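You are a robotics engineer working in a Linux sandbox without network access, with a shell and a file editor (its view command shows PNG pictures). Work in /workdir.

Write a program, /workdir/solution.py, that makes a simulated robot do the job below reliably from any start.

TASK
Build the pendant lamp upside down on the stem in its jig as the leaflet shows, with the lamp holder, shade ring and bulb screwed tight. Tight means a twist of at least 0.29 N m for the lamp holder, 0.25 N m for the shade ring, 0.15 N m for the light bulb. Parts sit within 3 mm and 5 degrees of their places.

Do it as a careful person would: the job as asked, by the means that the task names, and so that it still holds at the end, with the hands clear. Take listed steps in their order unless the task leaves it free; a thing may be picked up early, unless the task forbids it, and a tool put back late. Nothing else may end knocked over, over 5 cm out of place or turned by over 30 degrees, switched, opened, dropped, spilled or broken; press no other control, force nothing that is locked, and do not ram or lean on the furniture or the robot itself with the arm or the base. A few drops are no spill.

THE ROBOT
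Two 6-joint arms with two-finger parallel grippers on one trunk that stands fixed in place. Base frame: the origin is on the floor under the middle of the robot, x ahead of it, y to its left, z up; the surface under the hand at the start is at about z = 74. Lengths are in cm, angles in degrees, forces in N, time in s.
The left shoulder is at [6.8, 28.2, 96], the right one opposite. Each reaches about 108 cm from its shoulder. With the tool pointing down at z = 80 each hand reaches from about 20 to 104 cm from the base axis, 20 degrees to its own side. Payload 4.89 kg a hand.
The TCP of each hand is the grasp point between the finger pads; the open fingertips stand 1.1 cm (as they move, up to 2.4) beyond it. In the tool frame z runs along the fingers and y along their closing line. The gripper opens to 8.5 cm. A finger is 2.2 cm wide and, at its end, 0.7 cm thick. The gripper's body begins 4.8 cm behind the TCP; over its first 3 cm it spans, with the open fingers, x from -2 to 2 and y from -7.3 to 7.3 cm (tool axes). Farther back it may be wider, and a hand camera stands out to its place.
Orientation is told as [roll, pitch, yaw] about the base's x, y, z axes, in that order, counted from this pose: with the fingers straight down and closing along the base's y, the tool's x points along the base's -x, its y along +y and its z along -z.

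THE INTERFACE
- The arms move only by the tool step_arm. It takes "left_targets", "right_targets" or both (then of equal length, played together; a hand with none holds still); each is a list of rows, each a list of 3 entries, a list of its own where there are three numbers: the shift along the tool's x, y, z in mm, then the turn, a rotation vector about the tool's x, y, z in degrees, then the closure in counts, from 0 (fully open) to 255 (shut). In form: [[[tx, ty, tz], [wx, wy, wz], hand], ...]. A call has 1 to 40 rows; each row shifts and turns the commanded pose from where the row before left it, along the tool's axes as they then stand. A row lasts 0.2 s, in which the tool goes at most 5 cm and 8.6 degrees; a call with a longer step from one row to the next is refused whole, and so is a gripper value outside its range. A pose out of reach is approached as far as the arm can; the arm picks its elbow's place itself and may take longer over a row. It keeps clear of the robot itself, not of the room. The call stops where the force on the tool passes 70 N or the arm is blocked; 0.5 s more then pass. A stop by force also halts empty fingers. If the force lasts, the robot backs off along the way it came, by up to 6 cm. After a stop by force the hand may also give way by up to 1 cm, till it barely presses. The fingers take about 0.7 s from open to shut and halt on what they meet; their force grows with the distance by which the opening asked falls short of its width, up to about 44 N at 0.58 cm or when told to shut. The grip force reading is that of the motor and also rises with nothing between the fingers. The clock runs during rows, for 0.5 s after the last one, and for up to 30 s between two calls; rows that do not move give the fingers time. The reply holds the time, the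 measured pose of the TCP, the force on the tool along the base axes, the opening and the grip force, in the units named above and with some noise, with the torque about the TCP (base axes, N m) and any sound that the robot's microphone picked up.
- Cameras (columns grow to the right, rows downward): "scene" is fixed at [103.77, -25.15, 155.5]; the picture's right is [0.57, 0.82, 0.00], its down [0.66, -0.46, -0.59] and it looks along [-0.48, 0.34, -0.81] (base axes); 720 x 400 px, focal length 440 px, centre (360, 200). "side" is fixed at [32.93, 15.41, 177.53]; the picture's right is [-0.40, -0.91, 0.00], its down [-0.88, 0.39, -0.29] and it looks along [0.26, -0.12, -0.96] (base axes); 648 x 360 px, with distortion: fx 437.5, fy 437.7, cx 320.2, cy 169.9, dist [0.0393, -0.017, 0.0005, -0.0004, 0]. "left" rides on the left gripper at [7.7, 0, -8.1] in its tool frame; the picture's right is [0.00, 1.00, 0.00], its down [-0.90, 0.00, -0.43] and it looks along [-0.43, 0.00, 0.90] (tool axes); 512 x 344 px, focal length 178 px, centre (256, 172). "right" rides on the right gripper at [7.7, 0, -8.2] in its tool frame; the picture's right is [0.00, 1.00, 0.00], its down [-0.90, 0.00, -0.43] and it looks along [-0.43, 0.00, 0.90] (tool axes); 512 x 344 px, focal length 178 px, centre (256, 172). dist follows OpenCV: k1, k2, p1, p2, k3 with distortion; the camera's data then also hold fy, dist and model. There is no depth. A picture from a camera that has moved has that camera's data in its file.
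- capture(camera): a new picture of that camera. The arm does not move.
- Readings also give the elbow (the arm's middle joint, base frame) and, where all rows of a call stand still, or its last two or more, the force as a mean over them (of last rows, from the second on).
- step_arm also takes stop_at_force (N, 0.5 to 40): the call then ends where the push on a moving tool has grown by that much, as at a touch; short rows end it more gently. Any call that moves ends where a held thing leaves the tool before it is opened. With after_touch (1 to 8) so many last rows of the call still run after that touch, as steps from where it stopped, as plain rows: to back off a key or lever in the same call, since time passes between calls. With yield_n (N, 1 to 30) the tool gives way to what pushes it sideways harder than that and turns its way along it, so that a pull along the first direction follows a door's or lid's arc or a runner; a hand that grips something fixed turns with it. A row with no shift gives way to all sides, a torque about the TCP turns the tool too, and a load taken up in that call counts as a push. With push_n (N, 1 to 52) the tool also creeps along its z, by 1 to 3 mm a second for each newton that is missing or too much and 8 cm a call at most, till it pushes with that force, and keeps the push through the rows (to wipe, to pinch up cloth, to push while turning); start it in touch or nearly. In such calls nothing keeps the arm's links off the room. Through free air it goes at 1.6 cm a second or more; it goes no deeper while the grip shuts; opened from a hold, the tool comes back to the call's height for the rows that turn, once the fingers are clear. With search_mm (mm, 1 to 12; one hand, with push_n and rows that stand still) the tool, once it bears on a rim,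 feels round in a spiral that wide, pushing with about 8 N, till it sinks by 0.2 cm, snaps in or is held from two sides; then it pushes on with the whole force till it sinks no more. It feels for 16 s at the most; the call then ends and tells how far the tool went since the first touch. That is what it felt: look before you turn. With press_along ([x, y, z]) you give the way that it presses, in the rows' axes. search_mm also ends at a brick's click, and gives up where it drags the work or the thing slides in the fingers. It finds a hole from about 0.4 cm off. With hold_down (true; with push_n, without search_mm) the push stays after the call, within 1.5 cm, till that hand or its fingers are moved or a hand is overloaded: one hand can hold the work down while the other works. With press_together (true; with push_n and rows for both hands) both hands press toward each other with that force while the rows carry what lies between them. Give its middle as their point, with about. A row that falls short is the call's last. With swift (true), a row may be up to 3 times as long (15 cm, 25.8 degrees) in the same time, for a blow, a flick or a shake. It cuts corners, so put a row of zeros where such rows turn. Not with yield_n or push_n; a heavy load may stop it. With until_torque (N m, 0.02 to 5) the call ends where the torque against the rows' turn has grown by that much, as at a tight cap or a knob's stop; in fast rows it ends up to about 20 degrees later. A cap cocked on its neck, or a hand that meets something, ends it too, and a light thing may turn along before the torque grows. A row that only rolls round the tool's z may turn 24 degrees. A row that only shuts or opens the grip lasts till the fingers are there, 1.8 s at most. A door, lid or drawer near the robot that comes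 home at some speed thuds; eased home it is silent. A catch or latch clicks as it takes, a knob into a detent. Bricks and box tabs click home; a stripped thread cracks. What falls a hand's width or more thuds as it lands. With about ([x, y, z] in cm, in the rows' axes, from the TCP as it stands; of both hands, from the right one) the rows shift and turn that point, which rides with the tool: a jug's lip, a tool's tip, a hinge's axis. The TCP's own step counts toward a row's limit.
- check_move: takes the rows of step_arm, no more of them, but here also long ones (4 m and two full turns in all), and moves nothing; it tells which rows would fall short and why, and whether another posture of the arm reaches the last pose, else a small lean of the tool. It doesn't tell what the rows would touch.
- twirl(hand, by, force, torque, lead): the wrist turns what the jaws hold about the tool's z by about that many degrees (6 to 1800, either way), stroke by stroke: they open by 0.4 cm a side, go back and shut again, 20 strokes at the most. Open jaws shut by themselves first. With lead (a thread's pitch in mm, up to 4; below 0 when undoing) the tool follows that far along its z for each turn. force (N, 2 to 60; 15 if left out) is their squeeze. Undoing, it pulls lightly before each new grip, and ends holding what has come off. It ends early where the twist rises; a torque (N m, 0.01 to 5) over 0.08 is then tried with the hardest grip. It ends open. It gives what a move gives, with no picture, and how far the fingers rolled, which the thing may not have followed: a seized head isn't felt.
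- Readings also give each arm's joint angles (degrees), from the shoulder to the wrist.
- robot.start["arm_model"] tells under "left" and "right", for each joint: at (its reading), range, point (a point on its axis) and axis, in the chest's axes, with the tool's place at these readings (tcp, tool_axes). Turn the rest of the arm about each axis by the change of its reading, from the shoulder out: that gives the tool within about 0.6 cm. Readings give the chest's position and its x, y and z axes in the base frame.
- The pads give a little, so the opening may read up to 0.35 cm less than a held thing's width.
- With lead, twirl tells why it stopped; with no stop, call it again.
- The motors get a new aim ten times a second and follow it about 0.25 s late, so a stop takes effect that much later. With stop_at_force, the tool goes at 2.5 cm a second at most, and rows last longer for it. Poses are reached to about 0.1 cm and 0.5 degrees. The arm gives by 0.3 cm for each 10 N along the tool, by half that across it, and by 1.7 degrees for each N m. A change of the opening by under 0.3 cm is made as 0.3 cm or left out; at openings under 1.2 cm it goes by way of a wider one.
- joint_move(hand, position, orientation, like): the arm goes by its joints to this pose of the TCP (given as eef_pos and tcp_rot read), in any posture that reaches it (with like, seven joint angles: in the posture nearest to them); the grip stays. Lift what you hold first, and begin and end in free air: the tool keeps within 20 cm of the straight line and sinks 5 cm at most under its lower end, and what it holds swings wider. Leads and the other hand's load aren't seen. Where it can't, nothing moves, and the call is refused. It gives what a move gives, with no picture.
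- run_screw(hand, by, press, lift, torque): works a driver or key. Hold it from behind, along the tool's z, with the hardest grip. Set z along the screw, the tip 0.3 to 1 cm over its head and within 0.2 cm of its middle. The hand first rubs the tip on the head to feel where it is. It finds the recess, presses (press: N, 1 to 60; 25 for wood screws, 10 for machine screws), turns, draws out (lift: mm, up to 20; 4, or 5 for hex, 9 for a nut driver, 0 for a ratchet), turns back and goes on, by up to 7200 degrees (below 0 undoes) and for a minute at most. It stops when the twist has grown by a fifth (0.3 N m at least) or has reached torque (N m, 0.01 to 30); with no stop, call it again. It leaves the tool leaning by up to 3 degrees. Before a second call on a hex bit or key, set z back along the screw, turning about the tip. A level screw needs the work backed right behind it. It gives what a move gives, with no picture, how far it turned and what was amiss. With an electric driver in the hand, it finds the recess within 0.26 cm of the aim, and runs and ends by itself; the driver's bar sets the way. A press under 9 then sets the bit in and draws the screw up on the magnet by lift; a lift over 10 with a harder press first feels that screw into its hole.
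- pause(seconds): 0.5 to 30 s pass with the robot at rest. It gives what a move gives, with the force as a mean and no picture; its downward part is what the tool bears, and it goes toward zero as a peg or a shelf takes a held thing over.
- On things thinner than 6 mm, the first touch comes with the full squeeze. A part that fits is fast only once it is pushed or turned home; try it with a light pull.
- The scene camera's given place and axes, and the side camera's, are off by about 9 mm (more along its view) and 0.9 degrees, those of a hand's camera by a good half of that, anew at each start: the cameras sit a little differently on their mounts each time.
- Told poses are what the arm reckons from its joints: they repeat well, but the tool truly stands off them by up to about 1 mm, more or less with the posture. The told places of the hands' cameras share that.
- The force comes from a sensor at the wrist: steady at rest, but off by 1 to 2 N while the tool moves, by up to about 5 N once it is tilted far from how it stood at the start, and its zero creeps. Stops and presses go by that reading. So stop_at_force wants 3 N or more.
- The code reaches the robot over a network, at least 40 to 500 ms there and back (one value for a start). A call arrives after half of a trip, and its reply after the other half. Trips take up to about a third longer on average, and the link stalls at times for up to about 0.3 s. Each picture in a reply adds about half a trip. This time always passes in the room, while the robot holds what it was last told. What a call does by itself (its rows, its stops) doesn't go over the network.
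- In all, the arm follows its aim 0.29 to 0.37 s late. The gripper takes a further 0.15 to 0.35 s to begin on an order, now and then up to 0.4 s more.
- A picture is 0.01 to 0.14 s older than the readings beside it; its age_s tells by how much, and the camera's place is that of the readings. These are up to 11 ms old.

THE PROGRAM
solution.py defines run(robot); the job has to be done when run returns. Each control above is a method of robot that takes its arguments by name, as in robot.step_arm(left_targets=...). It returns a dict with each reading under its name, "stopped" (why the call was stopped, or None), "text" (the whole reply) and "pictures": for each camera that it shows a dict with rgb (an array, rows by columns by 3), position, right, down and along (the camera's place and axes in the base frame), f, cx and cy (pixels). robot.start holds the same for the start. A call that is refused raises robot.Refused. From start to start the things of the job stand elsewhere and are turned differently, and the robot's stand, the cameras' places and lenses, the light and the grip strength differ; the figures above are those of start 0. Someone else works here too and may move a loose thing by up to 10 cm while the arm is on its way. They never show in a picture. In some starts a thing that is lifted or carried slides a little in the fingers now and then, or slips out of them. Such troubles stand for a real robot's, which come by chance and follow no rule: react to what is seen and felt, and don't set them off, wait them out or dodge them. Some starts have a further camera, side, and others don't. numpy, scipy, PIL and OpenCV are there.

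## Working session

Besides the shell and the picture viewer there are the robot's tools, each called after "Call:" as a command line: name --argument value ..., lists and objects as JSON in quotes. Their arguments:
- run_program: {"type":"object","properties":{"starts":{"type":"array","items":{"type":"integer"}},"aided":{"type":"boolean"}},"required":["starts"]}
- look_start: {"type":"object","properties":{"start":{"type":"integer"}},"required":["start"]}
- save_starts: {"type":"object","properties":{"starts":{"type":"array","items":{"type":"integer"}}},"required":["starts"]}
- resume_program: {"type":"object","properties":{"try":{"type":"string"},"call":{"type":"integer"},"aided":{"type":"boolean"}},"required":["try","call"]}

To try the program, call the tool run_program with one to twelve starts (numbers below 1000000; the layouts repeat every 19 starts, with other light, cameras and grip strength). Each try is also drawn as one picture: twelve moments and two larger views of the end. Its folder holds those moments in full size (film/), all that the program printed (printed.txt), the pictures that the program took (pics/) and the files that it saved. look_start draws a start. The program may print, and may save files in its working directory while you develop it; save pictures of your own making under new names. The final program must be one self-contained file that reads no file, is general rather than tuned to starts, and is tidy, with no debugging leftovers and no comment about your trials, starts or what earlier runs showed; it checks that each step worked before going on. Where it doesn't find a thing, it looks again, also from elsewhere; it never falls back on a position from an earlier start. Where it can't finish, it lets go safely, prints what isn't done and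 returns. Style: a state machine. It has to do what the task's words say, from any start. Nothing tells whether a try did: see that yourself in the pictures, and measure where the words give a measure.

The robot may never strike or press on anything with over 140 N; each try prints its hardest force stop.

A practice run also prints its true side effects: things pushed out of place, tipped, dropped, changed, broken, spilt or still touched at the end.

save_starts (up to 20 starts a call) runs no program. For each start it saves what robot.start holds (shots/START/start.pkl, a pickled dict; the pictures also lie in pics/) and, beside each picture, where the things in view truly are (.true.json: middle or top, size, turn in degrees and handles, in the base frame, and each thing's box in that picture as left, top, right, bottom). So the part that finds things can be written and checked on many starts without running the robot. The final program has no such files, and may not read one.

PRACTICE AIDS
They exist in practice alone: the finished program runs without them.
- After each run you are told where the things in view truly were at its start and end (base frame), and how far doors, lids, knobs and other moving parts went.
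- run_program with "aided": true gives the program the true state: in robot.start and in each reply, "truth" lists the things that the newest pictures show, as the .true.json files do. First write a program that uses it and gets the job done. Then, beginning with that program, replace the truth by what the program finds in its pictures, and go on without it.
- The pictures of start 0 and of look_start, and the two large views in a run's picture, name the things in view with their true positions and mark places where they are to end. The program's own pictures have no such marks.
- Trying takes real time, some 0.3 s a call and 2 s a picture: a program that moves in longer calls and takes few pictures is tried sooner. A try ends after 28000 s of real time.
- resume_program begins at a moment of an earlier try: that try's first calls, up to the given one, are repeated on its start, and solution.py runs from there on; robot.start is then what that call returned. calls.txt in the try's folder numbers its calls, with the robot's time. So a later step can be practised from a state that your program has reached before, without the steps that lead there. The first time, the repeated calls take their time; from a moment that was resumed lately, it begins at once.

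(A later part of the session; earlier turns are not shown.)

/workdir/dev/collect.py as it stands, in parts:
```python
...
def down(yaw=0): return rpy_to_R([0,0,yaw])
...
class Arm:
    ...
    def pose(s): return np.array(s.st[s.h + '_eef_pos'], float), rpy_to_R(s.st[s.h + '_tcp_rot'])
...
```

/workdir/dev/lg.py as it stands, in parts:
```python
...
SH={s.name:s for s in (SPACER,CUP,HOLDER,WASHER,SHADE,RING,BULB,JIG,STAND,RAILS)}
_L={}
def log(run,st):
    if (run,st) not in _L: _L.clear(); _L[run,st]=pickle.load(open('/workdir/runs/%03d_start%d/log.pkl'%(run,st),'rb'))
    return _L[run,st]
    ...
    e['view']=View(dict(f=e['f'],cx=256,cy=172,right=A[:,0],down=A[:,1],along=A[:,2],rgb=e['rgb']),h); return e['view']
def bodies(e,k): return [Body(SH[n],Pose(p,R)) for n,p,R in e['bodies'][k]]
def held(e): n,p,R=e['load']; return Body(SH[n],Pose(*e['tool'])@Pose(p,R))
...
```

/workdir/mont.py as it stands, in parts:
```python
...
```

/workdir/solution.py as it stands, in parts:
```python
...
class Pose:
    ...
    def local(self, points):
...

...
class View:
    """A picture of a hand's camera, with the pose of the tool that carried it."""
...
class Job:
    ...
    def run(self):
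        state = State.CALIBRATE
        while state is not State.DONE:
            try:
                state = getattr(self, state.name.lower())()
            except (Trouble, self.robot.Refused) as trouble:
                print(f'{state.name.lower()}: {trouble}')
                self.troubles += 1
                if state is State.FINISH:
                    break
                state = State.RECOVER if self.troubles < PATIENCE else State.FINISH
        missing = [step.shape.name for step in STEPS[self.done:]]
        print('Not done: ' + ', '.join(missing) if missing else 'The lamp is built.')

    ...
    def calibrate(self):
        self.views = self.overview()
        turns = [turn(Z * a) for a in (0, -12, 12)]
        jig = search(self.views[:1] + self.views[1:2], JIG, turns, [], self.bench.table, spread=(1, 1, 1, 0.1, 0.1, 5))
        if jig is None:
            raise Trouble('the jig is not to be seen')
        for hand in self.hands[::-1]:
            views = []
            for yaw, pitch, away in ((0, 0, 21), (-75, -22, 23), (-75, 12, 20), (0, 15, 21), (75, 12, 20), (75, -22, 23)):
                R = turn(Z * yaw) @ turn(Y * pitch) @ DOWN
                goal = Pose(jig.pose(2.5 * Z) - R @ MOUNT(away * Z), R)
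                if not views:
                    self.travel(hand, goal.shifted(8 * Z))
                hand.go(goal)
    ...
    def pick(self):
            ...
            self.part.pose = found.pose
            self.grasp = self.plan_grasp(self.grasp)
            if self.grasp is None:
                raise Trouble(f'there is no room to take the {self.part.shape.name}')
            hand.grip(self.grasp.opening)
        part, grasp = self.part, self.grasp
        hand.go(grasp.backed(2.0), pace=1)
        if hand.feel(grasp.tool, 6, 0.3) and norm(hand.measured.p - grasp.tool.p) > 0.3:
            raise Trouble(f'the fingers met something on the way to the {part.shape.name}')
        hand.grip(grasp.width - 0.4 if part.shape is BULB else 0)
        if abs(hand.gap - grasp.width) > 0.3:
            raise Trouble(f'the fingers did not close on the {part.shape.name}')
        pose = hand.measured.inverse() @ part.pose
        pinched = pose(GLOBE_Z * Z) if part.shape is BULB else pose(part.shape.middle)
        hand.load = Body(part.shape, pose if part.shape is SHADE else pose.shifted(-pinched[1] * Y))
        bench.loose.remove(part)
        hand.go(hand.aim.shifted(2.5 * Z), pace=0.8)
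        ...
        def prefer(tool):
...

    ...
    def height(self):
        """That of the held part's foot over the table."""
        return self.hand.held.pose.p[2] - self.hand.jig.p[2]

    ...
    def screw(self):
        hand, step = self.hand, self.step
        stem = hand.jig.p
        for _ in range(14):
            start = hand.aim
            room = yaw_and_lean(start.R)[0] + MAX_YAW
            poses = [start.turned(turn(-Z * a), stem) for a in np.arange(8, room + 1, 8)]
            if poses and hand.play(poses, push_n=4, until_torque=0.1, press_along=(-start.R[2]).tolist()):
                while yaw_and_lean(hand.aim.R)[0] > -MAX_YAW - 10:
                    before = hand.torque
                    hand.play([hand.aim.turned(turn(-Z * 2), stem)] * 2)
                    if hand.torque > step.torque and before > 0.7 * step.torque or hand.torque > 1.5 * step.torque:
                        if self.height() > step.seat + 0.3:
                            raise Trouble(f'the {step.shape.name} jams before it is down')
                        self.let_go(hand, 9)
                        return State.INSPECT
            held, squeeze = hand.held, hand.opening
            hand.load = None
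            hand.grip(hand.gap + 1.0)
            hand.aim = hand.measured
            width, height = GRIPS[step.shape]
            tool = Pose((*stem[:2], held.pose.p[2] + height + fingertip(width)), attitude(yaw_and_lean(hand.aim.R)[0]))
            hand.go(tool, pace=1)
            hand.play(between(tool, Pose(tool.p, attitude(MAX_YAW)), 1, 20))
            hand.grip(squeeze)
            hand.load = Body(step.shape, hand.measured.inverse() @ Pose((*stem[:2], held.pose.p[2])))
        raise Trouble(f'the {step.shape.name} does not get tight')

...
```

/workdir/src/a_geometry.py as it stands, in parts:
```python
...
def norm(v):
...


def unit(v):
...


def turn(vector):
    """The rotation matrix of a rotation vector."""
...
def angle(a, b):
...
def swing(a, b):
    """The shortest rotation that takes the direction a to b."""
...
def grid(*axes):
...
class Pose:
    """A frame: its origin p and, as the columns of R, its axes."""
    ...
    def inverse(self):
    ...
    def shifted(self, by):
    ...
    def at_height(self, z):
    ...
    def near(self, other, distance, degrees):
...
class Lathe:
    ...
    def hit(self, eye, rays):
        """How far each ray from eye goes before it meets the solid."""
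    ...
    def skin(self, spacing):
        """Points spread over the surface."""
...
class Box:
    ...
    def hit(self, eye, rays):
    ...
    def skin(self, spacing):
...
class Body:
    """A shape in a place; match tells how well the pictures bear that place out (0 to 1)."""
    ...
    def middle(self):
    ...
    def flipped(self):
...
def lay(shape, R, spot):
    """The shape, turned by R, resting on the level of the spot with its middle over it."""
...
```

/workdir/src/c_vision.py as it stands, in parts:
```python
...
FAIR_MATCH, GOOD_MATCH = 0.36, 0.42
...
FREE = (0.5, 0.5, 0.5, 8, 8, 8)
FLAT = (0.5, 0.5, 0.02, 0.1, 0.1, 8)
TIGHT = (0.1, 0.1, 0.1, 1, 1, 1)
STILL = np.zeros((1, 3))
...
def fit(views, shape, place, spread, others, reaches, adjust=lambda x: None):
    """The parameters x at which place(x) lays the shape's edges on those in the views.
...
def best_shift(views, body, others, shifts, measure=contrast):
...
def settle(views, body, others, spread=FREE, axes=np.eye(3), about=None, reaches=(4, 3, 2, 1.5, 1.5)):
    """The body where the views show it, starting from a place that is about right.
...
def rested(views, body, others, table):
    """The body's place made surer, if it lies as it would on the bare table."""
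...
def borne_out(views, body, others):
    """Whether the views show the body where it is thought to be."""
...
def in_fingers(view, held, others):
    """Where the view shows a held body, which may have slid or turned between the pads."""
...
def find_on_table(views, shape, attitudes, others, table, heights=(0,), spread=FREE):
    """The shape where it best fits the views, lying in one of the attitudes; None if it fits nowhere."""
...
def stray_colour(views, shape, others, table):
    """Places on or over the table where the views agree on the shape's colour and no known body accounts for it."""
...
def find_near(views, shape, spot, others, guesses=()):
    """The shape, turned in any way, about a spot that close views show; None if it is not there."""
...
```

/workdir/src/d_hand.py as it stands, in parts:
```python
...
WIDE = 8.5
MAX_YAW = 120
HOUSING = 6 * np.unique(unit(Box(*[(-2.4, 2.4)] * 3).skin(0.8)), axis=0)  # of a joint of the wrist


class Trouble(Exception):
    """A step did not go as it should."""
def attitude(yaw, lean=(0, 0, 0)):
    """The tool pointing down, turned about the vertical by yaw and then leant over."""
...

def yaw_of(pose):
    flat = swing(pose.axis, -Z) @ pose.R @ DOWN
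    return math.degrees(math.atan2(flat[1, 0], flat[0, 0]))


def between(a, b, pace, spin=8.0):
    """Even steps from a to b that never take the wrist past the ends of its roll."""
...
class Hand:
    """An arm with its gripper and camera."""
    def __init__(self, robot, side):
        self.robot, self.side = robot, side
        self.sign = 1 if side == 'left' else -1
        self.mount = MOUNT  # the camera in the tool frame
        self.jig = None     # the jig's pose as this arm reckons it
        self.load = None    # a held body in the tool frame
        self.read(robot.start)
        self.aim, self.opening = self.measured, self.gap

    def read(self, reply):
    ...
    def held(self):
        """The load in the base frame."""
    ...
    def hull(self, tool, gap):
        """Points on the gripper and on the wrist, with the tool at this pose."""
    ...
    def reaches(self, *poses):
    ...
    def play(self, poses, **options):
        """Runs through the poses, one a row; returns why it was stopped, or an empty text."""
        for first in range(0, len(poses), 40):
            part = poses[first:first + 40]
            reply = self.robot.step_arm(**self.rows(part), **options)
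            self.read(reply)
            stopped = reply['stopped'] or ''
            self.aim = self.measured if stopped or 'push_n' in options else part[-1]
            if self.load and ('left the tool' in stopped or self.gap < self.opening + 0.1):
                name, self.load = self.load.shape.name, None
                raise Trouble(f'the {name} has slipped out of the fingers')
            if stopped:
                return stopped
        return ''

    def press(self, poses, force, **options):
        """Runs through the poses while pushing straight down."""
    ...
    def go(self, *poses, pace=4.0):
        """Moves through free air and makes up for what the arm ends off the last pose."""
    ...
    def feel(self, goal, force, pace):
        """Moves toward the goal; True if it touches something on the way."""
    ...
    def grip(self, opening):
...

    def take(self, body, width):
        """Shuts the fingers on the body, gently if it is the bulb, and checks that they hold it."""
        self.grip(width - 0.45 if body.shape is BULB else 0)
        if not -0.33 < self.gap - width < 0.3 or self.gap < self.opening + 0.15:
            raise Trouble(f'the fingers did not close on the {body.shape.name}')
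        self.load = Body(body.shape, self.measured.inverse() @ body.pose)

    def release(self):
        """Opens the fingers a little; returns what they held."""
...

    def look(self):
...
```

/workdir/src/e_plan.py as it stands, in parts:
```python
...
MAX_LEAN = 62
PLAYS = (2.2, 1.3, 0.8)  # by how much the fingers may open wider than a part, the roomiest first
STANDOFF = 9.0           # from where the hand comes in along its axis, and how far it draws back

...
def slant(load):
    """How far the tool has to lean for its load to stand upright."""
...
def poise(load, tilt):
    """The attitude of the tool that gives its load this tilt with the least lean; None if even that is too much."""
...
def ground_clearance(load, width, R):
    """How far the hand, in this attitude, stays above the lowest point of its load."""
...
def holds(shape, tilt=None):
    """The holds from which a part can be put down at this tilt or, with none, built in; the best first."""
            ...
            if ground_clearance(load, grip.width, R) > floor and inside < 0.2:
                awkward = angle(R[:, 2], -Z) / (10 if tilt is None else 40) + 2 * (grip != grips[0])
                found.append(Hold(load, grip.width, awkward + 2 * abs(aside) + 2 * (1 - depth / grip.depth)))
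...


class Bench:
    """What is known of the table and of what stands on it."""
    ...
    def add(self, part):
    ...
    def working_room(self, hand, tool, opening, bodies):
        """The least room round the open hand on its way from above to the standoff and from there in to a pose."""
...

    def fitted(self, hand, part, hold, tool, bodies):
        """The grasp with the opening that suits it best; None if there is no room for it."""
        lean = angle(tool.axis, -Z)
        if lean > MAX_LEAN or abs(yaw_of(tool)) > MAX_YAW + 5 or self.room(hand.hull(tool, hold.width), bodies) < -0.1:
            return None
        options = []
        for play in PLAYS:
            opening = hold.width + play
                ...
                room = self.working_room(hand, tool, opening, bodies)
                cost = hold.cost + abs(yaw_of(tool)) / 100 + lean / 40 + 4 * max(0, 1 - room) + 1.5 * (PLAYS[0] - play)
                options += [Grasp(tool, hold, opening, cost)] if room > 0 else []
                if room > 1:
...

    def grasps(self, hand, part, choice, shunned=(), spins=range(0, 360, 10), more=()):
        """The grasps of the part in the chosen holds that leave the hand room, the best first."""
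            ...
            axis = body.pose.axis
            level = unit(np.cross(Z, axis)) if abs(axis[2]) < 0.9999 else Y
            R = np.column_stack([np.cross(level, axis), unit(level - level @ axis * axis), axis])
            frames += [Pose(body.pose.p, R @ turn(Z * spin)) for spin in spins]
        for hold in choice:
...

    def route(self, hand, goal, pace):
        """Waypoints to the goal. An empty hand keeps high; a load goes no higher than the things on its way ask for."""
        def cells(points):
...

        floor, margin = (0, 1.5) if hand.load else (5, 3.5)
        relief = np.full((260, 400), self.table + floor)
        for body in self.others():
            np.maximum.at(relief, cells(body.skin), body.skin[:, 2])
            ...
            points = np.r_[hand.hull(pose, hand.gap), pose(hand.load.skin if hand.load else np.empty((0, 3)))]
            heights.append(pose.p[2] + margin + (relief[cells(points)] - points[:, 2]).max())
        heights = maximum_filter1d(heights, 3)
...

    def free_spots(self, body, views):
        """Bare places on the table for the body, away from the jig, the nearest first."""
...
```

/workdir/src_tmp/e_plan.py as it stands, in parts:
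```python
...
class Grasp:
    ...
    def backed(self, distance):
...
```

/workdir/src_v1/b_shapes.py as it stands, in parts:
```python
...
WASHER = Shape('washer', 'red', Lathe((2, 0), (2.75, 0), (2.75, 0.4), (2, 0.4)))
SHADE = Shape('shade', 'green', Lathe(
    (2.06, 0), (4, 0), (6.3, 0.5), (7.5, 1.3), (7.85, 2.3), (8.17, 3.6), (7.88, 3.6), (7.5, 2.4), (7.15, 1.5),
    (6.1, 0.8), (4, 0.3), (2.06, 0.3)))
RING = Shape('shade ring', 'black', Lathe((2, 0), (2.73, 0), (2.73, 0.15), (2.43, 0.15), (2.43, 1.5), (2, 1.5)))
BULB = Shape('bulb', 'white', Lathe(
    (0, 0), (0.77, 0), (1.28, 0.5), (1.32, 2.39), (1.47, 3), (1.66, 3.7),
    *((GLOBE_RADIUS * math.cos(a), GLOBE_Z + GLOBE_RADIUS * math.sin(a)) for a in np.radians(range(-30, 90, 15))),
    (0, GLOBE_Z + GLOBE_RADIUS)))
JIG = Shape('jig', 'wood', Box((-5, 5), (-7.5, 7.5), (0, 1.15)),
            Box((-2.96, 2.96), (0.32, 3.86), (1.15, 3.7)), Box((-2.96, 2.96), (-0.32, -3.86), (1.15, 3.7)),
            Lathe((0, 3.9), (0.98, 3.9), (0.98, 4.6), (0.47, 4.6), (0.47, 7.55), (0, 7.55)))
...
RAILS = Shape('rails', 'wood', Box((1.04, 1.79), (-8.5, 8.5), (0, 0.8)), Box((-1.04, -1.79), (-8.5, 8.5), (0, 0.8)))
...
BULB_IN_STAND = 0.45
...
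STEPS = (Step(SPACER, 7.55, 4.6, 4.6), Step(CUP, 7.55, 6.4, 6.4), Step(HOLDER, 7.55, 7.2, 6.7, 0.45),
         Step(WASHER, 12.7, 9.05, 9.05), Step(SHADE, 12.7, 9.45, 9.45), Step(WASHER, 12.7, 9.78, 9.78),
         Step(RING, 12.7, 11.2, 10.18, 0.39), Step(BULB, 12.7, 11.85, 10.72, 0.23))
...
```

```bash
cd /workdir; python3 - <<'E'
s=open('src/e_plan.py').read()
s=s.replace('''            level = unit(np.cross(Z, axis)) if abs(axis[2]) < 0.9999 else Y
            R = np.column_stack([np.cross(level, axis), unit(level - level @ axis * axis), axis])
''','''            level = unit(np.cross(Z, axis) if abs(axis[2]) < 0.9999 else np.cross(axis, X))
            R = np.column_stack([np.cross(level, axis), level, axis])
''')
s=s.replace("awkward = angle(R[:, 2], -Z) / (10 if tilt is None else 40) + 2 * (grip != grips[0])","awkward = (angle(R[:, 2], -Z) / (10 if tilt is None else 50)) ** 2 + 2 * (grip != grips[0])")
s=s.replace('''                cost = hold.cost + abs(yaw_of(tool)) / 100 + lean / 40 + 4 * max(0, 1 - room) + 1.5 * (PLAYS[0] - play)
''','''                cost = hold.cost + yaw / 100 + (lean / 50) ** 2 + 4 * max(0, 1 - room) + 1.5 * (PLAYS[0] - play)
''')
s=s.replace('''        lean = angle(tool.axis, -Z)
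        if lean > MAX_LEAN or abs(yaw_of(tool)) > MAX_YAW + 5 or self.room(hand.hull(tool, hold.width), bodies) < -0.1:
            return None
''','''        lean = angle(tool.axis, -Z)
        yaw = abs(yaw_of(tool)) if lean < MAX_LEAN + slack else math.inf
        if yaw > MAX_YAW + 1 + slack or self.room(hand.hull(tool, hold.width), bodies) < -0.1:
            return None
''')
s=s.replace("def fitted(self, hand, part, hold, tool, bodies):","def fitted(self, hand, part, hold, tool, bodies, slack=0):")
a=s.index("    def grasps("); b=s.index("    def route(")
s=s[:a]+'''    def grasps(self, hand, part, choice, spins=range(0, 360, 10), more=()):
        """The grasps of the part in the chosen holds that leave the hand room, the best first."""
        frames, bodies, queue = [], self.others(part) + list(more), []
        for body in (part, part.flipped()) if part.shape in REVERSIBLE else (part,):
            axis = body.pose.axis
            level = unit(np.cross(Z, axis) if abs(axis[2]) < 0.9999 else np.cross(axis, X))
            R = np.column_stack([np.cross(level, axis), level, axis])
            frames += [Pose(body.pose.p, R @ turn(Z * spin)) for spin in spins]
        for hold in choice:
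            while queue and queue[0].cost <= hold.cost:
                yield queue.pop(0)
            tools = (frame @ hold.load.pose.inverse() for frame in frames)
            queue += filter(None, (self.fitted(hand, part, hold, tool, bodies) for tool in tools))
            queue.sort(key=lambda grasp: grasp.cost)
        yield from queue

    def placements(self, hand, tilt, spot, prefer):
        """The poses of the tool that set its load on a spot at this tilt and leave the hand room, the best first."""
        load, bodies, opening, options = hand.load, self.others(), hand.gap + PLAYS[1], []
        R = poise(load, tilt)
        for spin in () if R is None else range(-MAX_YAW, MAX_YAW + 1, 10):
            tool = lay(load.shape, turn(Z * spin) @ R @ load.pose.R, spot).pose @ load.pose.inverse()
            tool = tool.shifted(np.clip(self.table - hand.hull(tool, opening)[:, 2].min(), 0, 0.7) * Z)
            room = min(self.working_room(hand, tool, opening, bodies),
                       *(self.room(hand.hull(tool.shifted(up * Z), hand.gap), bodies) for up in (2, 5, 9)))
            options += [(prefer(tool) + 4 * max(0, 1 - room), tool)] if room > -0.05 else []
        return [tool for _, tool in sorted(options, key=lambda option: option[0])]

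'''+s[b:]
s=s.replace('''        """Waypoints to the goal. An empty hand keeps high; a load goes no higher than the things on its way ask for."""''','''        """Waypoints to the goal. An empty hand keeps over the lamp's top; a load goes as low as is clear."""''')
s=s.replace('''        floor, margin = (0, 1.5) if hand.load else (5, 3.5)
        relief = np.full((260, 400), self.table + floor)
''','''        relief = np.full((260, 400), self.table + (0 if hand.load else 21))
''').replace("pose.p[2] + margin + (relief","pose.p[2] + 1.5 + (relief")
open('src/e_plan.py','w').write(s)
s=open('src/d_hand.py').read()
a=s.index("    def take("); b=s.index("    def release(")
s=s[:a]+'''    def take(self, tool, hold):
        """Shuts the fingers, gently on the bulb, for a hold that was planned with the tool at this pose."""
        shape, opening = hold.load.shape, self.opening
        self.grip(hold.width - 0.45 if shape is BULB else 0)
        if not -0.33 < self.gap - hold.width < 0.3 or self.gap < self.opening + 0.15:
            self.grip(opening)
            raise Trouble(f'the fingers did not close on the {shape.name}')
        miss = self.measured.inverse() @ tool
        self.load = Body(shape, Pose(miss.p * (1, 0, 1), miss.R) @ hold.load.pose)

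'''+s[b:]
s=s.replace("MAX_YAW = 120\n","MAX_YAW = 120\nPLAYS = (2.2, 1.3, 0.8)  # by how much the fingers may open wider than a part, the roomiest first\n")
open('src/d_hand.py','w').write(s)
s=open('src/e_plan.py').read()
s=s.replace("PLAYS = (2.2, 1.3, 0.8)  # by how much the fingers may open wider than a part, the roomiest first\nSTANDOFF = 9.0           #","STANDOFF = 9.0  #")
open('src/e_plan.py','w').write(s)
E
cat > src/f_job.py <<'E'


# ------------------------------------------------------------- state machine

class State(Enum):
    CALIBRATE = auto()  # find the jig, and learn from it how the cameras sit on the hands
    SURVEY = auto()     # look over the whole table
    SEARCH = auto()     # look closely for the parts whose places are not known
    CHOOSE = auto()     # decide which part goes where next, and in which grasp
    PICK = auto()
    PUT_DOWN = auto()   # set the part on a bare spot of the table, to take it again in a better way
    STAND = auto()      # set the bulb upright in its stand
    MOUNT = auto()      # slip the part on to the lamp
    SCREW = auto()
    UNSCREW = auto()
    INSPECT = auto()    # see that the part is where it was put
    RECOVER = auto()
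    FINISH = auto()
    DONE = auto()


VANTAGES = ((62, 0), (54, -25), (70, 25))  # x and yaw of the hands for a look over the table
HOVER = 2.0
STROKES = 11    # of the wrist; more than any of the threads takes
PATIENCE = 10   # with troubles, and with picks, in one step of the leaflet


def put_down_tilts(shape):
    return sorted(RESTS[shape] + ON_EDGE.get(shape, ()))


class Job:
    def __init__(self, robot):
        self.robot, self.bench = robot, Bench()
        self.hands = [Hand(robot, 'left'), Hand(robot, 'right')]
        self.hand = self.hands[0]
        self.vantages = itertools.cycle(VANTAGES)
        self.views = []         # the latest views of the whole table
        self.done = 0           # steps of the leaflet
        self.troubles = self.picks = 0
        self.shunned = []       # poses of the tool from which a pick has failed
        self.unsure = False     # whether what is known of the held part is in doubt
        self.last_seen = None   # the place of the part that was last handled
        self.part = self.grasp = self.destination = None

    def run(self):
        state = State.CALIBRATE
        while state is not State.DONE:
            try:
                state = getattr(self, state.name.lower())()
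            except (Trouble, self.robot.Refused) as trouble:
                print(f'{state.name}: {trouble}')
                self.troubles += 1
                if state is State.FINISH:
                    break
                state = State.RECOVER if self.troubles < PATIENCE + 3 else State.FINISH
        missing = [step.shape.name for step in STEPS[self.done:]]
        print('Not built in: ' + ', '.join(missing) if missing else 'The lamp is built.')

    @property
    def step(self):
        return STEPS[self.done]

    def on_stem(self, height):
        """The present step's part on the lamp, with its foot at this height."""
        return Body(self.step.shape, Pose(self.hand.jig.p + height * Z))

    def height(self):
        """That of the held part's foot over the table."""
        return self.hand.held.pose.p[2] - self.hand.jig.p[2]

    def is_threaded_on(self, body):
        """Whether the body sits on the lamp as the present step's part does once it has been slipped on."""
        foot = body.middle - body.shape.middle - self.bench.jig.pose.p
        upright = body.tilt < 8 or body.shape in REVERSIBLE and body.tilt > 172
        return (body.shape is self.step.shape and upright and norm(foot[:2]) < 0.45
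                and self.step.seat - 0.5 < foot[2] < self.step.lands + 0.3)

    def nearest_hands(self, point):
        return sorted(self.hands, key=lambda hand: -hand.sign * point[1])

    # ---- moving

    def travel(self, hand, goal):
        self.make_way(hand)
        pace = 1.5 if hand.load else 4
        hand.go(*self.bench.route(hand, goal, 0.95 * pace), pace=pace)

    def make_way(self, hand):
        for other in self.hands:
            if other is not hand:
                self.park(other)

    def park(self, hand):
        home = Pose((52, 46 * hand.sign, self.bench.table + 34), attitude(0))
        if not hand.aim.near(home, 1, 10):
            hand.go(*self.bench.route(hand, home, 3.8))

    def bring(self, tilt, spot, hover, prefer, useful=lambda body: True):
        """Brings the load over a spot and lines it up by sight; returns the pose of the tool that sets it down."""
        hand, chosen = self.hand, None
        for _ in range(4):
            if chosen is None:
                tools = (tool for tool in self.bench.placements(hand, tilt, spot, prefer)
                         if useful(Body(hand.load.shape, tool @ hand.load.pose)))
            else:
                tools = self.bench.placements(hand, tilt, spot, lambda tool: abs(yaw_of(tool) - yaw_of(chosen)) / 20)
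            tool = next((t for t in itertools.islice(tools, 8) if hand.reaches(t.shifted(hover * Z), t)), None)
            if tool is None:
                return None
            if chosen is None:
                self.travel(hand, tool.shifted(hover * Z))
            else:
                hand.go(tool.shifted(hover * Z), pace=1)
                if tool.near(chosen, 0.25, 3):
                    break
            chosen = tool
            self.weigh_up_load()
        return tool

    def insert(self, foot, depth, yaw):
        """Lets the upright load down to the foot, on to a stem or into a hole that begins at this depth over it."""
        hand = self.hand
        for attempt in range(3):
            hover = depth + HOVER + attempt
            tool = self.bring(0, foot, hover, lambda tool: abs(yaw_of(tool) - yaw) / 100)
            if tool is None:
                raise Trouble(f'there is no room to put the {hand.load.shape.name} in its place')
            hand.go(tool.shifted((depth + 0.5) * Z), pace=0.8)
            touched = hand.feel(tool.shifted(-0.7 * Z), 4, 0.15)
            if hand.held.pose.p[2] > foot[2] + 0.15:
                hand.press([hand.aim] * 3, 5, search_mm=3 + attempt)
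            if touched and hand.held.pose.p[2] < foot[2] + 0.24:
                return
            hand.go(hand.aim.at_height(tool.p[2] + hover), pace=0.8)
        raise Trouble(f'the {hand.load.shape.name} does not go into its place')

    def regrip(self, yaw):
        """Lets go of the part on its thread and takes it again, square to the stem and with the wrist at this yaw."""
        hand, hold = self.hand, holds(self.step.shape)[0]
        tool = Pose(self.on_stem(self.height()).pose.p, attitude(yaw)).backed(hold.load.pose.p[2])
        hand.release()
        hand.go(Pose(tool.p, attitude(yaw_of(hand.aim))), pace=1)
        hand.play(between(hand.aim, tool, 1, 20))
        hand.take(tool, hold)

    def let_go(self, placed):
        """Leaves the load, which should now be as placed tells."""
        self.hand.release()
        self.hand.go(self.hand.aim.backed(STANDOFF), pace=1.5)
        self.part, self.last_seen = placed, placed.middle
        if self.unsure:
            return State.SURVEY
        self.bench.add(placed)
        return State.INSPECT

    # ---- looking

    def overview(self):
        (x, yaw), self.views = next(self.vantages), []
        for hand in sorted(self.hands, key=lambda hand: hand is not self.hand):
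            for y in (36, 12) if hand.aim.p[1] * hand.sign > 24 else (12, 36):
                self.travel(hand, Pose((x, y * hand.sign, self.bench.table + 34), attitude(yaw * hand.sign)))
                hand.grip(WIDE)
                self.views.append(hand.look())

    def walk_round(self, spot, *skipped):
        """Close views of a spot from up to three sides; the skipped bodies may hide it."""
        hand, bench, views = self.nearest_hands(spot)[0], self.bench, []
        self.make_way(hand)
        for yaws in ((-90, -120, -55), (0, -30, 30), (90, 120, 55)):
            for away, pitch, yaw in itertools.product((19, 23, 28), (-12, 8, -32), yaws):
                goal = looking_at(spot, yaw, pitch, away)
                eye = goal(MOUNT.p)
                hidden = any(b.hit(eye, unit(spot - eye)[None])[0] < away - 2.5 for b in bench.others(*skipped))
                if not hidden and bench.room(hand.hull(goal, WIDE), bench.others()) > 1.5 and hand.reaches(goal):
                    self.travel(hand, goal)
                    hand.grip(WIDE)
                    views.append(hand.look())
                    break
        return views

    def track_down(self, shape):
        """A part of this shape, wherever and however it lies."""
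        bench, views, visited = self.bench, list(self.views), []
        lamp = self.on_stem(self.step.seat).middle
        hint = lamp if self.last_seen is None else self.last_seen
        guesses = [self.on_stem(self.step.lands), self.on_stem(self.step.seat)] if shape is self.step.shape else []
        guesses += [Body(BULB, bench.stand.pose.shifted(BULB_IN_STAND * Z))] if shape is BULB and bench.stand else []
        for _ in range(6):
            spots = sorted(stray_colour(views, shape, bench.others(), bench.table), key=lambda s: norm((s - hint)[:2]))
            spots = spots[:2] + [lamp, np.r_[hint[:2], bench.table + 2]] + spots[2:]
            spot = next((spot for spot in spots if all(norm(spot - old) > 2 for old in visited)), None)
            if spot is None:
                break
            close = self.walk_round(spot)
            body = find_near(close, shape, spot, bench.others(), guesses) if len(close) > 1 else None
            if body:
                return rested(close, body, bench.others(), bench.table)
            views, visited = views + close, visited + [spot]
        return None

    def realign(self, views):
        """Moves the grasp with the part, as close views show it."""
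        bench, part, others = self.bench, self.part, self.bench.others(self.part)
        across = np.arange(-1.2, 1.21, 0.2)
        found = settle(views, best_shift(views, part, others, grid(across, across, [0])), others, NEARLY_FLAT)
        if found.match < FAIR_MATCH:
            raise Trouble(f'the {part.shape.name} is no longer where it was')
        found = rested(views, found, others, bench.table)
        tool = self.grasp.tool.turned(swing(part.pose.axis, found.pose.axis), part.middle)
        tool, part.pose = tool.shifted(found.middle - part.middle), found.pose
        self.grasp = bench.fitted(self.hand, part, self.grasp.hold, tool, others, 5)
        return self.grasp

    def weigh_up_load(self):
        hand = self.hand
        view = hand.look()
        hand.load = Body(hand.load.shape, view.tool.inverse() @ in_fingers(view, hand.held, self.bench.built).pose)

    # ---- deciding

    def missing(self):
        shapes = [step.shape for step in STEPS[self.done:]]
        for body in self.bench.loose:
            shapes.remove(body.shape)
        return shapes

    def errands(self):
        """The parts to take next, each with whether it is to be built in."""
        bench, centre = self.bench, self.bench.jig.pose.p
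        loose = sorted(bench.loose, key=lambda body: norm((body.middle - centre)[:2]))
        if self.step.shape is SHADE and self.picks < PATIENCE - 4:
            # The shade will overhang the table, so what is hard to take beside it is seen to first.
            for body in loose:
                if body.shape is BULB and body.tilt > 35:
                    yield body, False
                elif body.shape in (WASHER, RING) and norm(body.middle - centre) < 20:
                    grasps = bench.grasps(self.hand, body, holds(body.shape)[:1], more=[self.on_stem(self.step.seat)])
                    if not any(grasp.cost < 3 for grasp in grasps):
                        yield body, False
        yield from ((body, True) for body in loose if body.shape is self.step.shape)

    def purposes(self, part, building):
        """Where the part may go, the most useful first: the state that takes it there, the holds and the hands."""
        hands = self.nearest_hands(part.middle)
        if building:
            yield State.SCREW if self.is_threaded_on(part) else State.MOUNT, holds(part.shape), hands
        if part.shape is BULB and self.bench.stand:
            yield State.STAND, holds(BULB, 0), self.nearest_hands(self.bench.stand.middle)[:1]
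        for tilt in put_down_tilts(part.shape):
            yield State.PUT_DOWN, holds(part.shape, tilt), hands

    def plan_grasp(self, hand, part, choice):
        """The best grasp that the hand reaches."""
        refused = []
        for grasp in self.bench.grasps(hand, part, choice):
            if not any(grasp.tool.near(tool, 1.5, 25) for tool in self.shunned + refused):
                self.make_way(hand)
                if hand.reaches(grasp.tool.backed(STANDOFF), grasp.tool):
                    return grasp
                refused.append(grasp.tool)
                if len(refused) == 8:
                    break
        return None

    def leads_on(self, body):
        """Whether a part that is put down like this can then be taken so as to come nearer to upright."""
        hand = self.nearest_hands(self.bench.stand.middle)[0] if body.shape is BULB and self.bench.stand else self.hand
        better = [tilt for tilt in {0, *put_down_tilts(body.shape)} if tilt < body.tilt - 10]
        if not better or round(body.tilt) in ON_EDGE.get(body.shape, ()):
            return True
        choices = ([hold for hold in holds(body.shape, tilt) if hold.cost < 3] for tilt in better)
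        return hand.sign * body.middle[1] > -8 and any(
            grasp.cost < 3.5 for choice in choices for grasp in self.bench.grasps(hand, body, choice, (0, 180)))

    def complete(self):
        print(f'The {self.step.shape.name} is in its place.')
        self.bench.loose.remove(self.part)
        self.bench.built.append(self.on_stem(self.step.seat))
        self.done, self.troubles, self.picks, self.shunned = self.done + 1, 0, 0, []
        return State.CHOOSE

    # ---- the states

    def calibrate(self):
        bench = self.bench
        self.overview()
        turns = [turn(Z * a) for a in (0, -12, 12)]
        pairs = (self.views[:2], self.views[2:])
        jigs = (find_on_table(pair, JIG, turns, [], bench.table, spread=(1, 1, 1, 0.1, 0.1, 5)) for pair in pairs)
        jig = next(filter(None, jigs), None)
        if jig is None:
            raise Trouble('the jig is not to be seen')
        for hand in self.hands[::-1]:
            goals = [looking_at(jig.pose(2.5 * Z), *way) for way in
                     ((0, 0, 21), (-75, -22, 23), (-75, 12, 20), (0, 15, 21), (75, 12, 20), (75, -22, 23))]
            self.travel(hand, goals[0])
            views = []
            for goal in goals:
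                hand.go(goal)
                views.append(hand.look())
            hand.jig = calibrate_camera(hand, views, jig)
        bench.jig = Body(JIG, Pose(np.mean([hand.jig.p for hand in self.hands], 0), self.hand.jig.R))
        bench.table = bench.jig.pose.p[2]
        for shape in sorted(self.missing(), key=lambda shape: (shape is BULB, -shape.reach)):
            turns = [turn(Z * a) @ turn(Y * RESTS[shape][0]) for a in (range(0, 360, 24) if shape is BULB else [0])]
            body = find_on_table(self.views, shape, turns, bench.others(), bench.table, (0, 0.7) if shape is WASHER else (0,))
            if body:
                bench.add(rested(self.views, body, bench.others(), bench.table))
        self.find_fixtures()
        return State.SEARCH if bench.stand and bench.rails else State.SURVEY

    def find_fixtures(self):
        bench, turns = self.bench, [self.bench.jig.pose.R]
        bench.stand = bench.stand or find_on_table(self.views, STAND, turns, bench.others(), bench.table, spread=FLAT)
        bench.rails = bench.rails or find_on_table(self.views, RAILS, turns, bench.others(), bench.table, spread=FLAT)

    def survey(self):
        bench, self.unsure = self.bench, False
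        self.overview()
        bench.loose = [body for body in bench.loose if borne_out(self.views, body, bench.others(body))]
        if bench.stand and not borne_out(self.views, bench.stand, bench.others(bench.stand)):
            bench.stand = None
        self.find_fixtures()
        return State.SEARCH

    def search(self):
        for shape in self.missing():
            body = self.track_down(shape)
            if body:
                self.bench.add(body)
            elif self.troubles < 3:
                raise Trouble(f'the {shape.name} is not to be found')
        return State.CHOOSE

    def choose(self):
        if self.done == len(STEPS) or max(self.troubles, self.picks) >= PATIENCE:
            return State.FINISH
        for self.part, building in self.errands():
            if building and not self.step.pitch and self.is_threaded_on(self.part):
                return self.complete()
            for self.destination, choice, hands in self.purposes(self.part, building):
                for hand in hands:
                    self.grasp = self.plan_grasp(hand, self.part, choice)
                    if self.grasp:
                        self.hand, self.picks = hand, self.picks + 1
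                        return State.PICK
        self.bench.loose, self.shunned = [b for b in self.bench.loose if b.shape is not self.step.shape], []
        raise Trouble(f'no way is seen to take the {self.step.shape.name}')

    def pick(self):
        hand, bench, part = self.hand, self.bench, self.part
        self.last_seen, views = part.middle, []
        self.travel(hand, self.grasp.tool.backed(STANDOFF))
        hand.grip(WIDE)
        try:
            for distance in (3.0, 2.0):
                views.append(hand.look())
                standoff = self.grasp.tool.backed(STANDOFF)
                if not self.realign(views):
                    hand.go(standoff, pace=2)
                    return State.CHOOSE
                hand.grip(self.grasp.opening)
                hand.go(self.grasp.tool.backed(distance), pace=distance - 1)
            tool = self.grasp.tool
            self.shunned.append(tool)
            if hand.feel(tool, 6, 0.3) and norm(hand.measured.p - tool.p) > 0.3:
                raise Trouble(f'the fingers met something on the way to the {part.shape.name}')
            hand.take(tool, self.grasp.hold)
            self.shunned.pop()
        finally:
            if self.grasp:
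                bench.loose.remove(part)
        if self.destination is State.SCREW:
            return State.SCREW
        points = np.r_[hand.hull(tool, hand.gap), hand.held.skin]
        covered = any(bench.room(points + up * Z, bench.others()) < -0.3 for up in (3, 5, 7, 9, 11))
        if hand.feel(tool.backed(STANDOFF) if covered else tool.shifted(2.5 * Z), 12, 0.5):
            hand.go(tool, pace=0.5)
            hand.release()
            self.shunned.append(tool)
            raise Trouble(f'the {part.shape.name} is caught on something')
        self.weigh_up_load()
        return self.destination

    def put_down(self):
        hand, shape = self.hand, self.hand.load.shape
        for tilt in put_down_tilts(shape):
            R = poise(hand.load, tilt)
            if R is None or ground_clearance(hand.load, hand.gap, R) < -0.7:
                continue
            for spot in self.bench.free_spots(hand.held, self.views):
                tool = self.bring(tilt, spot, HOVER, lambda t: abs(yaw_of(t) - yaw_of(hand.aim)) / 100, self.leads_on)
                if tool:
                    hand.feel(tool.shifted(-0.7 * Z), 3, 0.15)
                    self.unsure |= tilt not in RESTS[shape]
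                    return self.let_go(lay(shape, hand.held.pose.R, np.r_[hand.held.middle[:2], self.bench.table]))
        raise Trouble(f'there is no place to put the {shape.name} down')

    def stand(self):
        foot = self.bench.stand.pose(BULB_IN_STAND * Z)
        self.insert(foot, STAND.height - BULB_IN_STAND, 0)
        return self.let_go(Body(BULB, Pose(foot)))

    def mount(self):
        step = self.step
        yaw = MAX_YAW if step.pitch else yaw_of(self.hand.aim)
        self.insert(self.on_stem(step.lands).pose.p, step.entry - step.lands, yaw)
        return State.SCREW if step.pitch else self.let_go(self.on_stem(step.seat))

    def screw(self):
        """Turns in long strokes until the thread resists, then in small steps, reading the torque after each."""
        hand, step, stem = self.hand, self.step, self.hand.jig.p
        turned, torques = 0, []
        for _ in range(STROKES):
            while (yaw := yaw_of(hand.aim)) > 8 - MAX_YAW:
                if torques:
                    hand.play([hand.aim.turned(turn(-Z * 2), stem)] * 2)
                    torques = (torques + [hand.torque / step.torque])[-10:]
                    if max(torques[-6:]) < 0.5 and len(torques) > 6:
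                        torques = []
                elif hand.press([hand.aim.turned(turn(-Z * a), stem) for a in np.arange(8, yaw + MAX_YAW + 1, 8)],
                                4, until_torque=0.1):
                    torques = [0]
                turned += yaw - yaw_of(hand.aim)
                if torques and (torques[-1] > 2.3 or torques[-1] > 1.55 and torques[-2] > 1.1 or min(torques) > 1.15):
                    if self.height() > step.seat + 0.3 and turned / 360 * step.pitch < 0.7 * (step.lands - step.seat):
                        raise Trouble(f'the {step.shape.name} jams before it is down')
                    return self.let_go(self.on_stem(step.seat))
            self.regrip(MAX_YAW)
        raise Trouble(f'the {step.shape.name} does not get tight')

    def unscrew(self):
        """Turns the part back until it comes off under a light pull."""
        hand, step, stem = self.hand, self.step, self.hand.jig.p
        for _ in range(STROKES):
            start = hand.aim
            if not hand.feel(start.shifted((step.entry + HOVER - self.height()) * Z), 6, 0.3):
                return State.RECOVER
            hand.go(hand.aim.shifted(-0.2 * Z), pace=0.3)
            self.regrip(-MAX_YAW)
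            hand.play([hand.aim.turned(turn(Z * a), stem).shifted(step.pitch * a / 360 * Z) for a in range(8, 241, 8)])
        raise Trouble(f'the {step.shape.name} does not come off')

    def inspect(self):
        part, others = self.part, self.bench.others(self.part)
        self.hand.grip(WIDE)
        if not (borne_out([self.hand.look()], part, others) or borne_out(self.walk_round(part.middle, part), part, others)):
            self.bench.loose.remove(part)
            raise Trouble(f'the {part.shape.name} is not where it was put')
        return self.complete() if self.is_threaded_on(part) else State.CHOOSE

    def recover(self):
        """Gets the hand free, with what it holds put down, and has the table looked over again."""
        hand = self.hand
        if hand.load:
            if self.step.pitch and self.is_threaded_on(hand.held):
                return State.UNSCREW
            self.unsure = True
            only_upright = hand.load.shape is BULB and poise(hand.load, RESTS[BULB][0]) is None
            return State.STAND if only_upright and self.bench.stand else State.PUT_DOWN
        if self.grasp and hand.aim.near(self.grasp.tool, STANDOFF - 1, 20):
            hand.go(self.grasp.tool.backed(STANDOFF), pace=1.5)
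        self.last_seen = hand.lost if hand.lost is not None else self.last_seen
        hand.lost = None
        if self.troubles >= PATIENCE:
            return State.FINISH
        return State.SURVEY if self.bench.jig else State.CALIBRATE

    def finish(self):
        for hand in self.hands:
            if hand.load:
                hand.feel(hand.aim.shifted((self.bench.table - hand.held.skin[:, 2].min() - 1) * Z), 4, 0.3)
                hand.release()
                hand.go(hand.aim.backed(STANDOFF), pace=1.5)
        for hand in self.hands:
            self.park(hand)
        return State.DONE


def run(robot):
    Job(robot).run()
E
python3 - <<'E'
s=open('/workdir/src/d_hand.py').read()
s=s.replace('''def yaw_of(pose):''','''def looking_at(spot, yaw, pitch, away):
    """The pose of the tool from which its camera sees a spot in the middle of the picture."""
    R = attitude(yaw, turn(Z * yaw) @ Y * pitch)
    return Pose(spot - R @ MOUNT(away * Z), R)


def yaw_of(pose):''')
s=s.replace("        self.load = None    # a held body in the tool frame\n","        self.load = None    # a held body in the tool frame\n        self.lost = None    # where a load has slipped out\n")
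s=s.replace("                name, self.load = self.load.shape.name, None\n","                name, self.lost, self.load = self.load.shape.name, self.held.middle, None\n")
s+='''

def calibrate_camera(hand, views, jig):
    """Sets how the camera sits on the hand from views all round the jig; returns the pose of the jig."""
    def adjust(x):
        hand.mount = MOUNT @ Pose(x[4:7], turn(x[7:]))

    def place(x):
        return Pose(jig.pose.p + x[:3], turn(Z * x[3]) @ jig.pose.R)

    x, match = fit(views, JIG, place, (2, 2, 1, 5, 0.7, 0.7, 0.7, 1, 1, 1), [], (18, 12, 8, 5, 3, 2, 1.5, 1.5), adjust)
    if match < 0.6:
        hand.mount = MOUNT
        raise Trouble(f'the {hand.side} camera does not make out the jig')
    return place(x)
'''
open('/workdir/src/d_hand.py','w').write(s)
s=open('/workdir/src/c_vision.py').read()
s=s.replace("FLAT = (0.5, 0.5, 0.02, 0.1, 0.1, 8)\n","NEARLY_FLAT = (0.5, 0.5, 0.15, 5, 5, 8)\nFLAT = (0.5, 0.5, 0.02, 0.1, 0.1, 8)\n")
open('/workdir/src/c_vision.py','w').write(s)
E
rm -r src_tmp; ./build.sh
```

```text
1462 solution.py
```

```bash
cd /workdir; df -h . | tail -1; du -sh runs; python3 - <<'E'
s=open('src/f_job.py').read()
s=s.replace('''        if self.destination is State.SCREW:
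            return State.SCREW
        points =''','''        if self.destination is State.SCREW:
            self.grasp = None
            return State.SCREW
        points =''')
s=s.replace('''        self.weigh_up_load()
        return self.destination
''','''        self.grasp = None
        self.weigh_up_load()
        return self.destination
''')
open('src/f_job.py','w').write(s)
E
cat > dev/debug.py <<'E'


# ---- development logging and fault injection (not part of the program)
import pickle as _pickle, traceback as _tb, time as _time, builtins as _bi
np.set_printoptions(suppress=True, precision=2, linewidth=200)
_INJECT = __INJECT__
_LOG = []; _ST = dict(n=0, t=0, truth=[], state='', dropped={}); _TXT = []; _FINDS = []
def _p(*a): _TXT.append(' '.join(map(str, a)))
def print(*a):
    _p('>>>', *a)
    if 'in its place.' not in str(a[0]): _bi.print(*(str(x)[:90] for x in a))
class _Robot:
    def __init__(s, r):
        s._r = r; s.start = r.start; s.Refused = r.Refused
        s.rng = np.random.default_rng(int(r.start['pictures']['left']['rgb'][:50].sum()) + _INJECT.get('seed', 0))
    def inject(s, kw):
        J = _ST['job']; h = J.hand; key = h.side + '_targets'
        if not (_ST.get('carry') and h.load and key in kw and len(kw[key]) > 6): return None
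        name = h.load.shape.name
        if _ST['dropped'].get(J.done, 0) >= _INJECT.get('times', 1) or _ST['state'] not in _INJECT.get('states', ('mount',)): return None
        if s.rng.random() > _INJECT.get(name, 0): return None
        rows = kw[key]; n = len(rows); k = max(2, min(n - 1, n - int(s.rng.uniform(*_INJECT.get('before', (2, 9))))))
        _ST['dropped'][J.done] = _ST['dropped'].get(J.done, 0) + 1
        wide = max(0, int(255 * (1 - (h.gap + 1.0) / 8.5)))
        s._r.step_arm(**{key: rows[:k] + [[[0, 0, 0], [0, 0, 0], wide]] * 2})
        r = dict(s._r.step_arm(**{key: [[[0, 0, 0], [0, 0, 0], wide]]})); r['stopped'] = 'stopped: the held thing left the tool (injected)'
        _ST['n'] += 1; _p('   INJECTED DROP of', name, 'at', h.held.middle, '->', r[h.side + '_eef_pos'], 'row', k, 'of', n)
        return r
    def __getattr__(s, k):
        f = getattr(s._r, k)
        def call(**kw):
            _ST['n'] += 1; r = (k == 'step_arm' and _INJECT and s.inject(kw)) or f(**kw); _ST['t'] = r.get('time_s', _ST['t']); _ST['truth'] = r.get('truth', [])
            if k == 'check_move' and 'short' in r['text']: _p('      check:', r['text'][:110])
            if k in ('step_arm', 'pause'):
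                h = next((a[:-8] for a in kw if a.endswith('_targets')), _ST.get('h', 'left')); _ST['h'] = h
                opt = {a: b for a, b in kw.items() if not a.endswith('_targets') and a != 'press_along'}
                extra = [l[:260] for l in r['text'].split('\n') if not l.startswith(('left_', 'right_', 'chest', 'time_s', 'left joints', 'right joints')) and 'as much as was asked' not in l and 'grew by the amount' not in l]
                _p('   #%d %.0fs %s n%d %s %s %s F%s T%s g%.2f/%.0f %s %s' % (_ST['n'], _ST['t'], h[0], len(kw.get(h + '_targets', [])), opt or '', r[h + '_eef_pos'], r[h + '_tcp_rot'], r[h + '_ft_force'], r[h + '_ft_torque'], r[h + '_finger_gap'], r[h + '_finger_force'], 'STOP' if r['stopped'] else '', ' | '.join(extra)))
            return r
        return call
def _fmt(b): return 'None' if b is None else '%s mid %s axis %s tilt %.1f m%.2f' % (b.shape.name, b.middle, b.pose.axis, b.tilt, b.match)
def _true(b):
    if b is None: return ''
    c = [t for t in _ST['truth'] if t['name'].split()[-1] == b.shape.name.split()[-1]]
    if not c: return ''
    t = min(c, key=lambda t: norm(np.array(t['centre']) - b.middle)); return ' ERR %s truetilt %s' % (b.middle - t['centre'], t['tilt'])
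def _wrap(cls, name, after, before=None):
    f = getattr(cls, name)
    def g(self, *a, **k):
        if before: before(self, *a, **k)
        r = f(self, *a, **k); after(self, r, *a, **k); return r
    setattr(cls, name, g)
def _pack(b): return (b.shape.name, b.pose.p, b.pose.R)
def _looked(hand, v):
    J = _ST['job']; v.index = len(_LOG); B = J.bench
    _LOG.append(dict(n=_ST['n'], state=_ST['state'], side=hand.side, png=cv2.imencode('.png', v.rgb.astype(np.uint8))[1], f=v.f, tool=(v.tool.p, v.tool.R), gap=hand.gap, mount=(hand.mount.p, hand.mount.R), truth=_ST['truth'], done=J.done,
                     load=hand.load and _pack(hand.load), table=B.table, jig=hand.jig and (hand.jig.p, hand.jig.R),
                     bodies=dict(fixtures=[_pack(b) for b in (B.jig, B.stand, B.rails) if b], loose=[_pack(b) for b in B.loose], built=[_pack(b) for b in B.built])))
    _p('   LOOK %d' % (len(_LOG) - 1))
_wrap(Hand, 'look', _looked)
_wrap(Job, 'travel', lambda J, r, h, g: _ST.update(carry=False), lambda J, h, g: _ST.update(carry=True))
_wrap(Job, 'weigh_up_load', lambda J, r: _p('   LOAD', J.hand.load.middle, 'moved', J.hand.load.middle - _ST['load'].middle, '%.1f' % angle(J.hand.load.pose.axis, _ST['load'].pose.axis), _true(J.hand.held)), lambda J: _ST.update(load=J.hand.load))
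_wrap(Job, 'realign', lambda J, r, v: _p('   REALIGN', _fmt(J.part), _true(J.part), 'grasp', r and '%.1f' % r.cost))
_wrap(Job, 'let_go', lambda J, r, b: None, lambda J, b: _p('   LETGO height %.2f seat %.2f' % (J.height(), J.step.seat)))
_wrap(Job, 'track_down', lambda J, r, s: _p('   TRACKED', _fmt(r), _true(r)))
_find_near, _stray, _borne = find_near, stray_colour, borne_out
def find_near(views, shape, spot, others, guesses=()):
    t0 = _time.process_time(); r = _find_near(views, shape, spot, others, guesses)
    _FINDS.append(dict(views=[v.index for v in views], over=[v.index for v in _ST['job'].views], shape=shape.name, spot=spot, others=[_pack(b) for b in others], guesses=[_pack(b) for b in guesses], found=r and _pack(r)))
    _p('   NEAR', len(_FINDS) - 1, spot, _fmt(r), _true(r), 'cpu %.1f' % (_time.process_time() - t0)); return r
def stray_colour(views, shape, others, table):
    r = _stray(views, shape, others, table); _p('   STRAY', shape.name, *r); return r
def borne_out(views, body, others):
    r = _borne(views, body, others); f = settle(views, body, others, TIGHT)
    if not r or _ST['state'] == 'inspect': _p('   BORNE', r, len(views), _fmt(f), 'moved', f.middle - body.middle, _true(body))
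    return r
def _state(name):
    f = getattr(Job, name)
    def g(J):
        _ST['state'] = name; _ST['job'] = J; _ST['carry'] = False; t0 = _time.process_time()
        _p('== %s (call %d, %.0fs, step %d)' % (name, _ST['n'], _ST['t'], J.done))
        r = f(J)
        if name == 'calibrate':
            for h in J.hands: _p('   jig', h.side, h.jig.p, 'mount', MOUNT.local(h.mount.p))
            for b in J.bench.others(): _p('   found', _fmt(b))
        if name == 'choose' and r is State.PICK:
            G = J.grasp; _p('   ERRAND', J.hand.side, _fmt(J.part), J.destination.name, 'yaw %.0f lean %.0f slant %.0f width %.1f open %.1f cost %.2f/%.2f' % (yaw_of(G.tool), angle(G.tool.axis, -Z), slant(G.hold.load), G.hold.width, G.opening, G.hold.cost, G.cost))
        if _time.process_time() - t0 > 3: _p('   cpu %.1f' % (_time.process_time() - t0))
        return r
    setattr(Job, name, g)
for _s in State:
    if _s is not State.DONE: _state(_s.name.lower())
_run = run
def run(robot):
    try: _run(_Robot(robot))
    except Exception: _p(_tb.format_exc()); _bi.print(_tb.format_exc()[-600:])
    finally: _pickle.dump((_LOG, _FINDS), open('log.pkl', 'wb')); open('log.txt', 'w').write('\n'.join(_TXT) + '\n')
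E
cat > build.sh <<'E'
#!/bin/bash
# build.sh [debug [injection dict]]
cd /workdir; cat src/[a-f]_*.py > solution.py
[ "$1" = debug ] && sed "s/__INJECT__/${2:-dict()}/" dev/debug.py >> solution.py
python3 -c "import solution" && wc -l solution.py
E
python3 - <<'E'
s=open('/workdir/dev/lg.py').read()
a=s.index('def log('); b=s.index('def bodies')
s=s[:a]+'''def both(run,st):
    if (run,st) not in _L:
        _L.clear(); d=pickle.load(open('/workdir/runs/%03d_start%d/log.pkl'%(run,st),'rb')); _L[run,st]=d if isinstance(d,tuple) else (d,[])
    return _L[run,st]
def log(run,st): return both(run,st)[0]
def view(e,mount=None):
    h=types.SimpleNamespace(measured=Pose(*e['tool']),gap=e['gap'],mount=Pose(*(mount or e['mount'])),side=e['side'])
    A=e['tool'][1]@MOUNT.R
    return View(dict(f=e['f'],cx=256,cy=172,right=A[:,0],down=A[:,1],along=A[:,2],rgb=e['rgb'] if 'rgb' in e else cv2.imdecode(e['png'],1)),h)
def unpack(t): return t and Body(SH[t[0]],Pose(t[1],t[2]))
'''+s[b:]
open('/workdir/dev/lg.py','w').write(s)
E
./build.sh debug
```

```text
/dev/vda        252G  3.0G   79G   4% /
1.5G	runs
1561 solution.py
```

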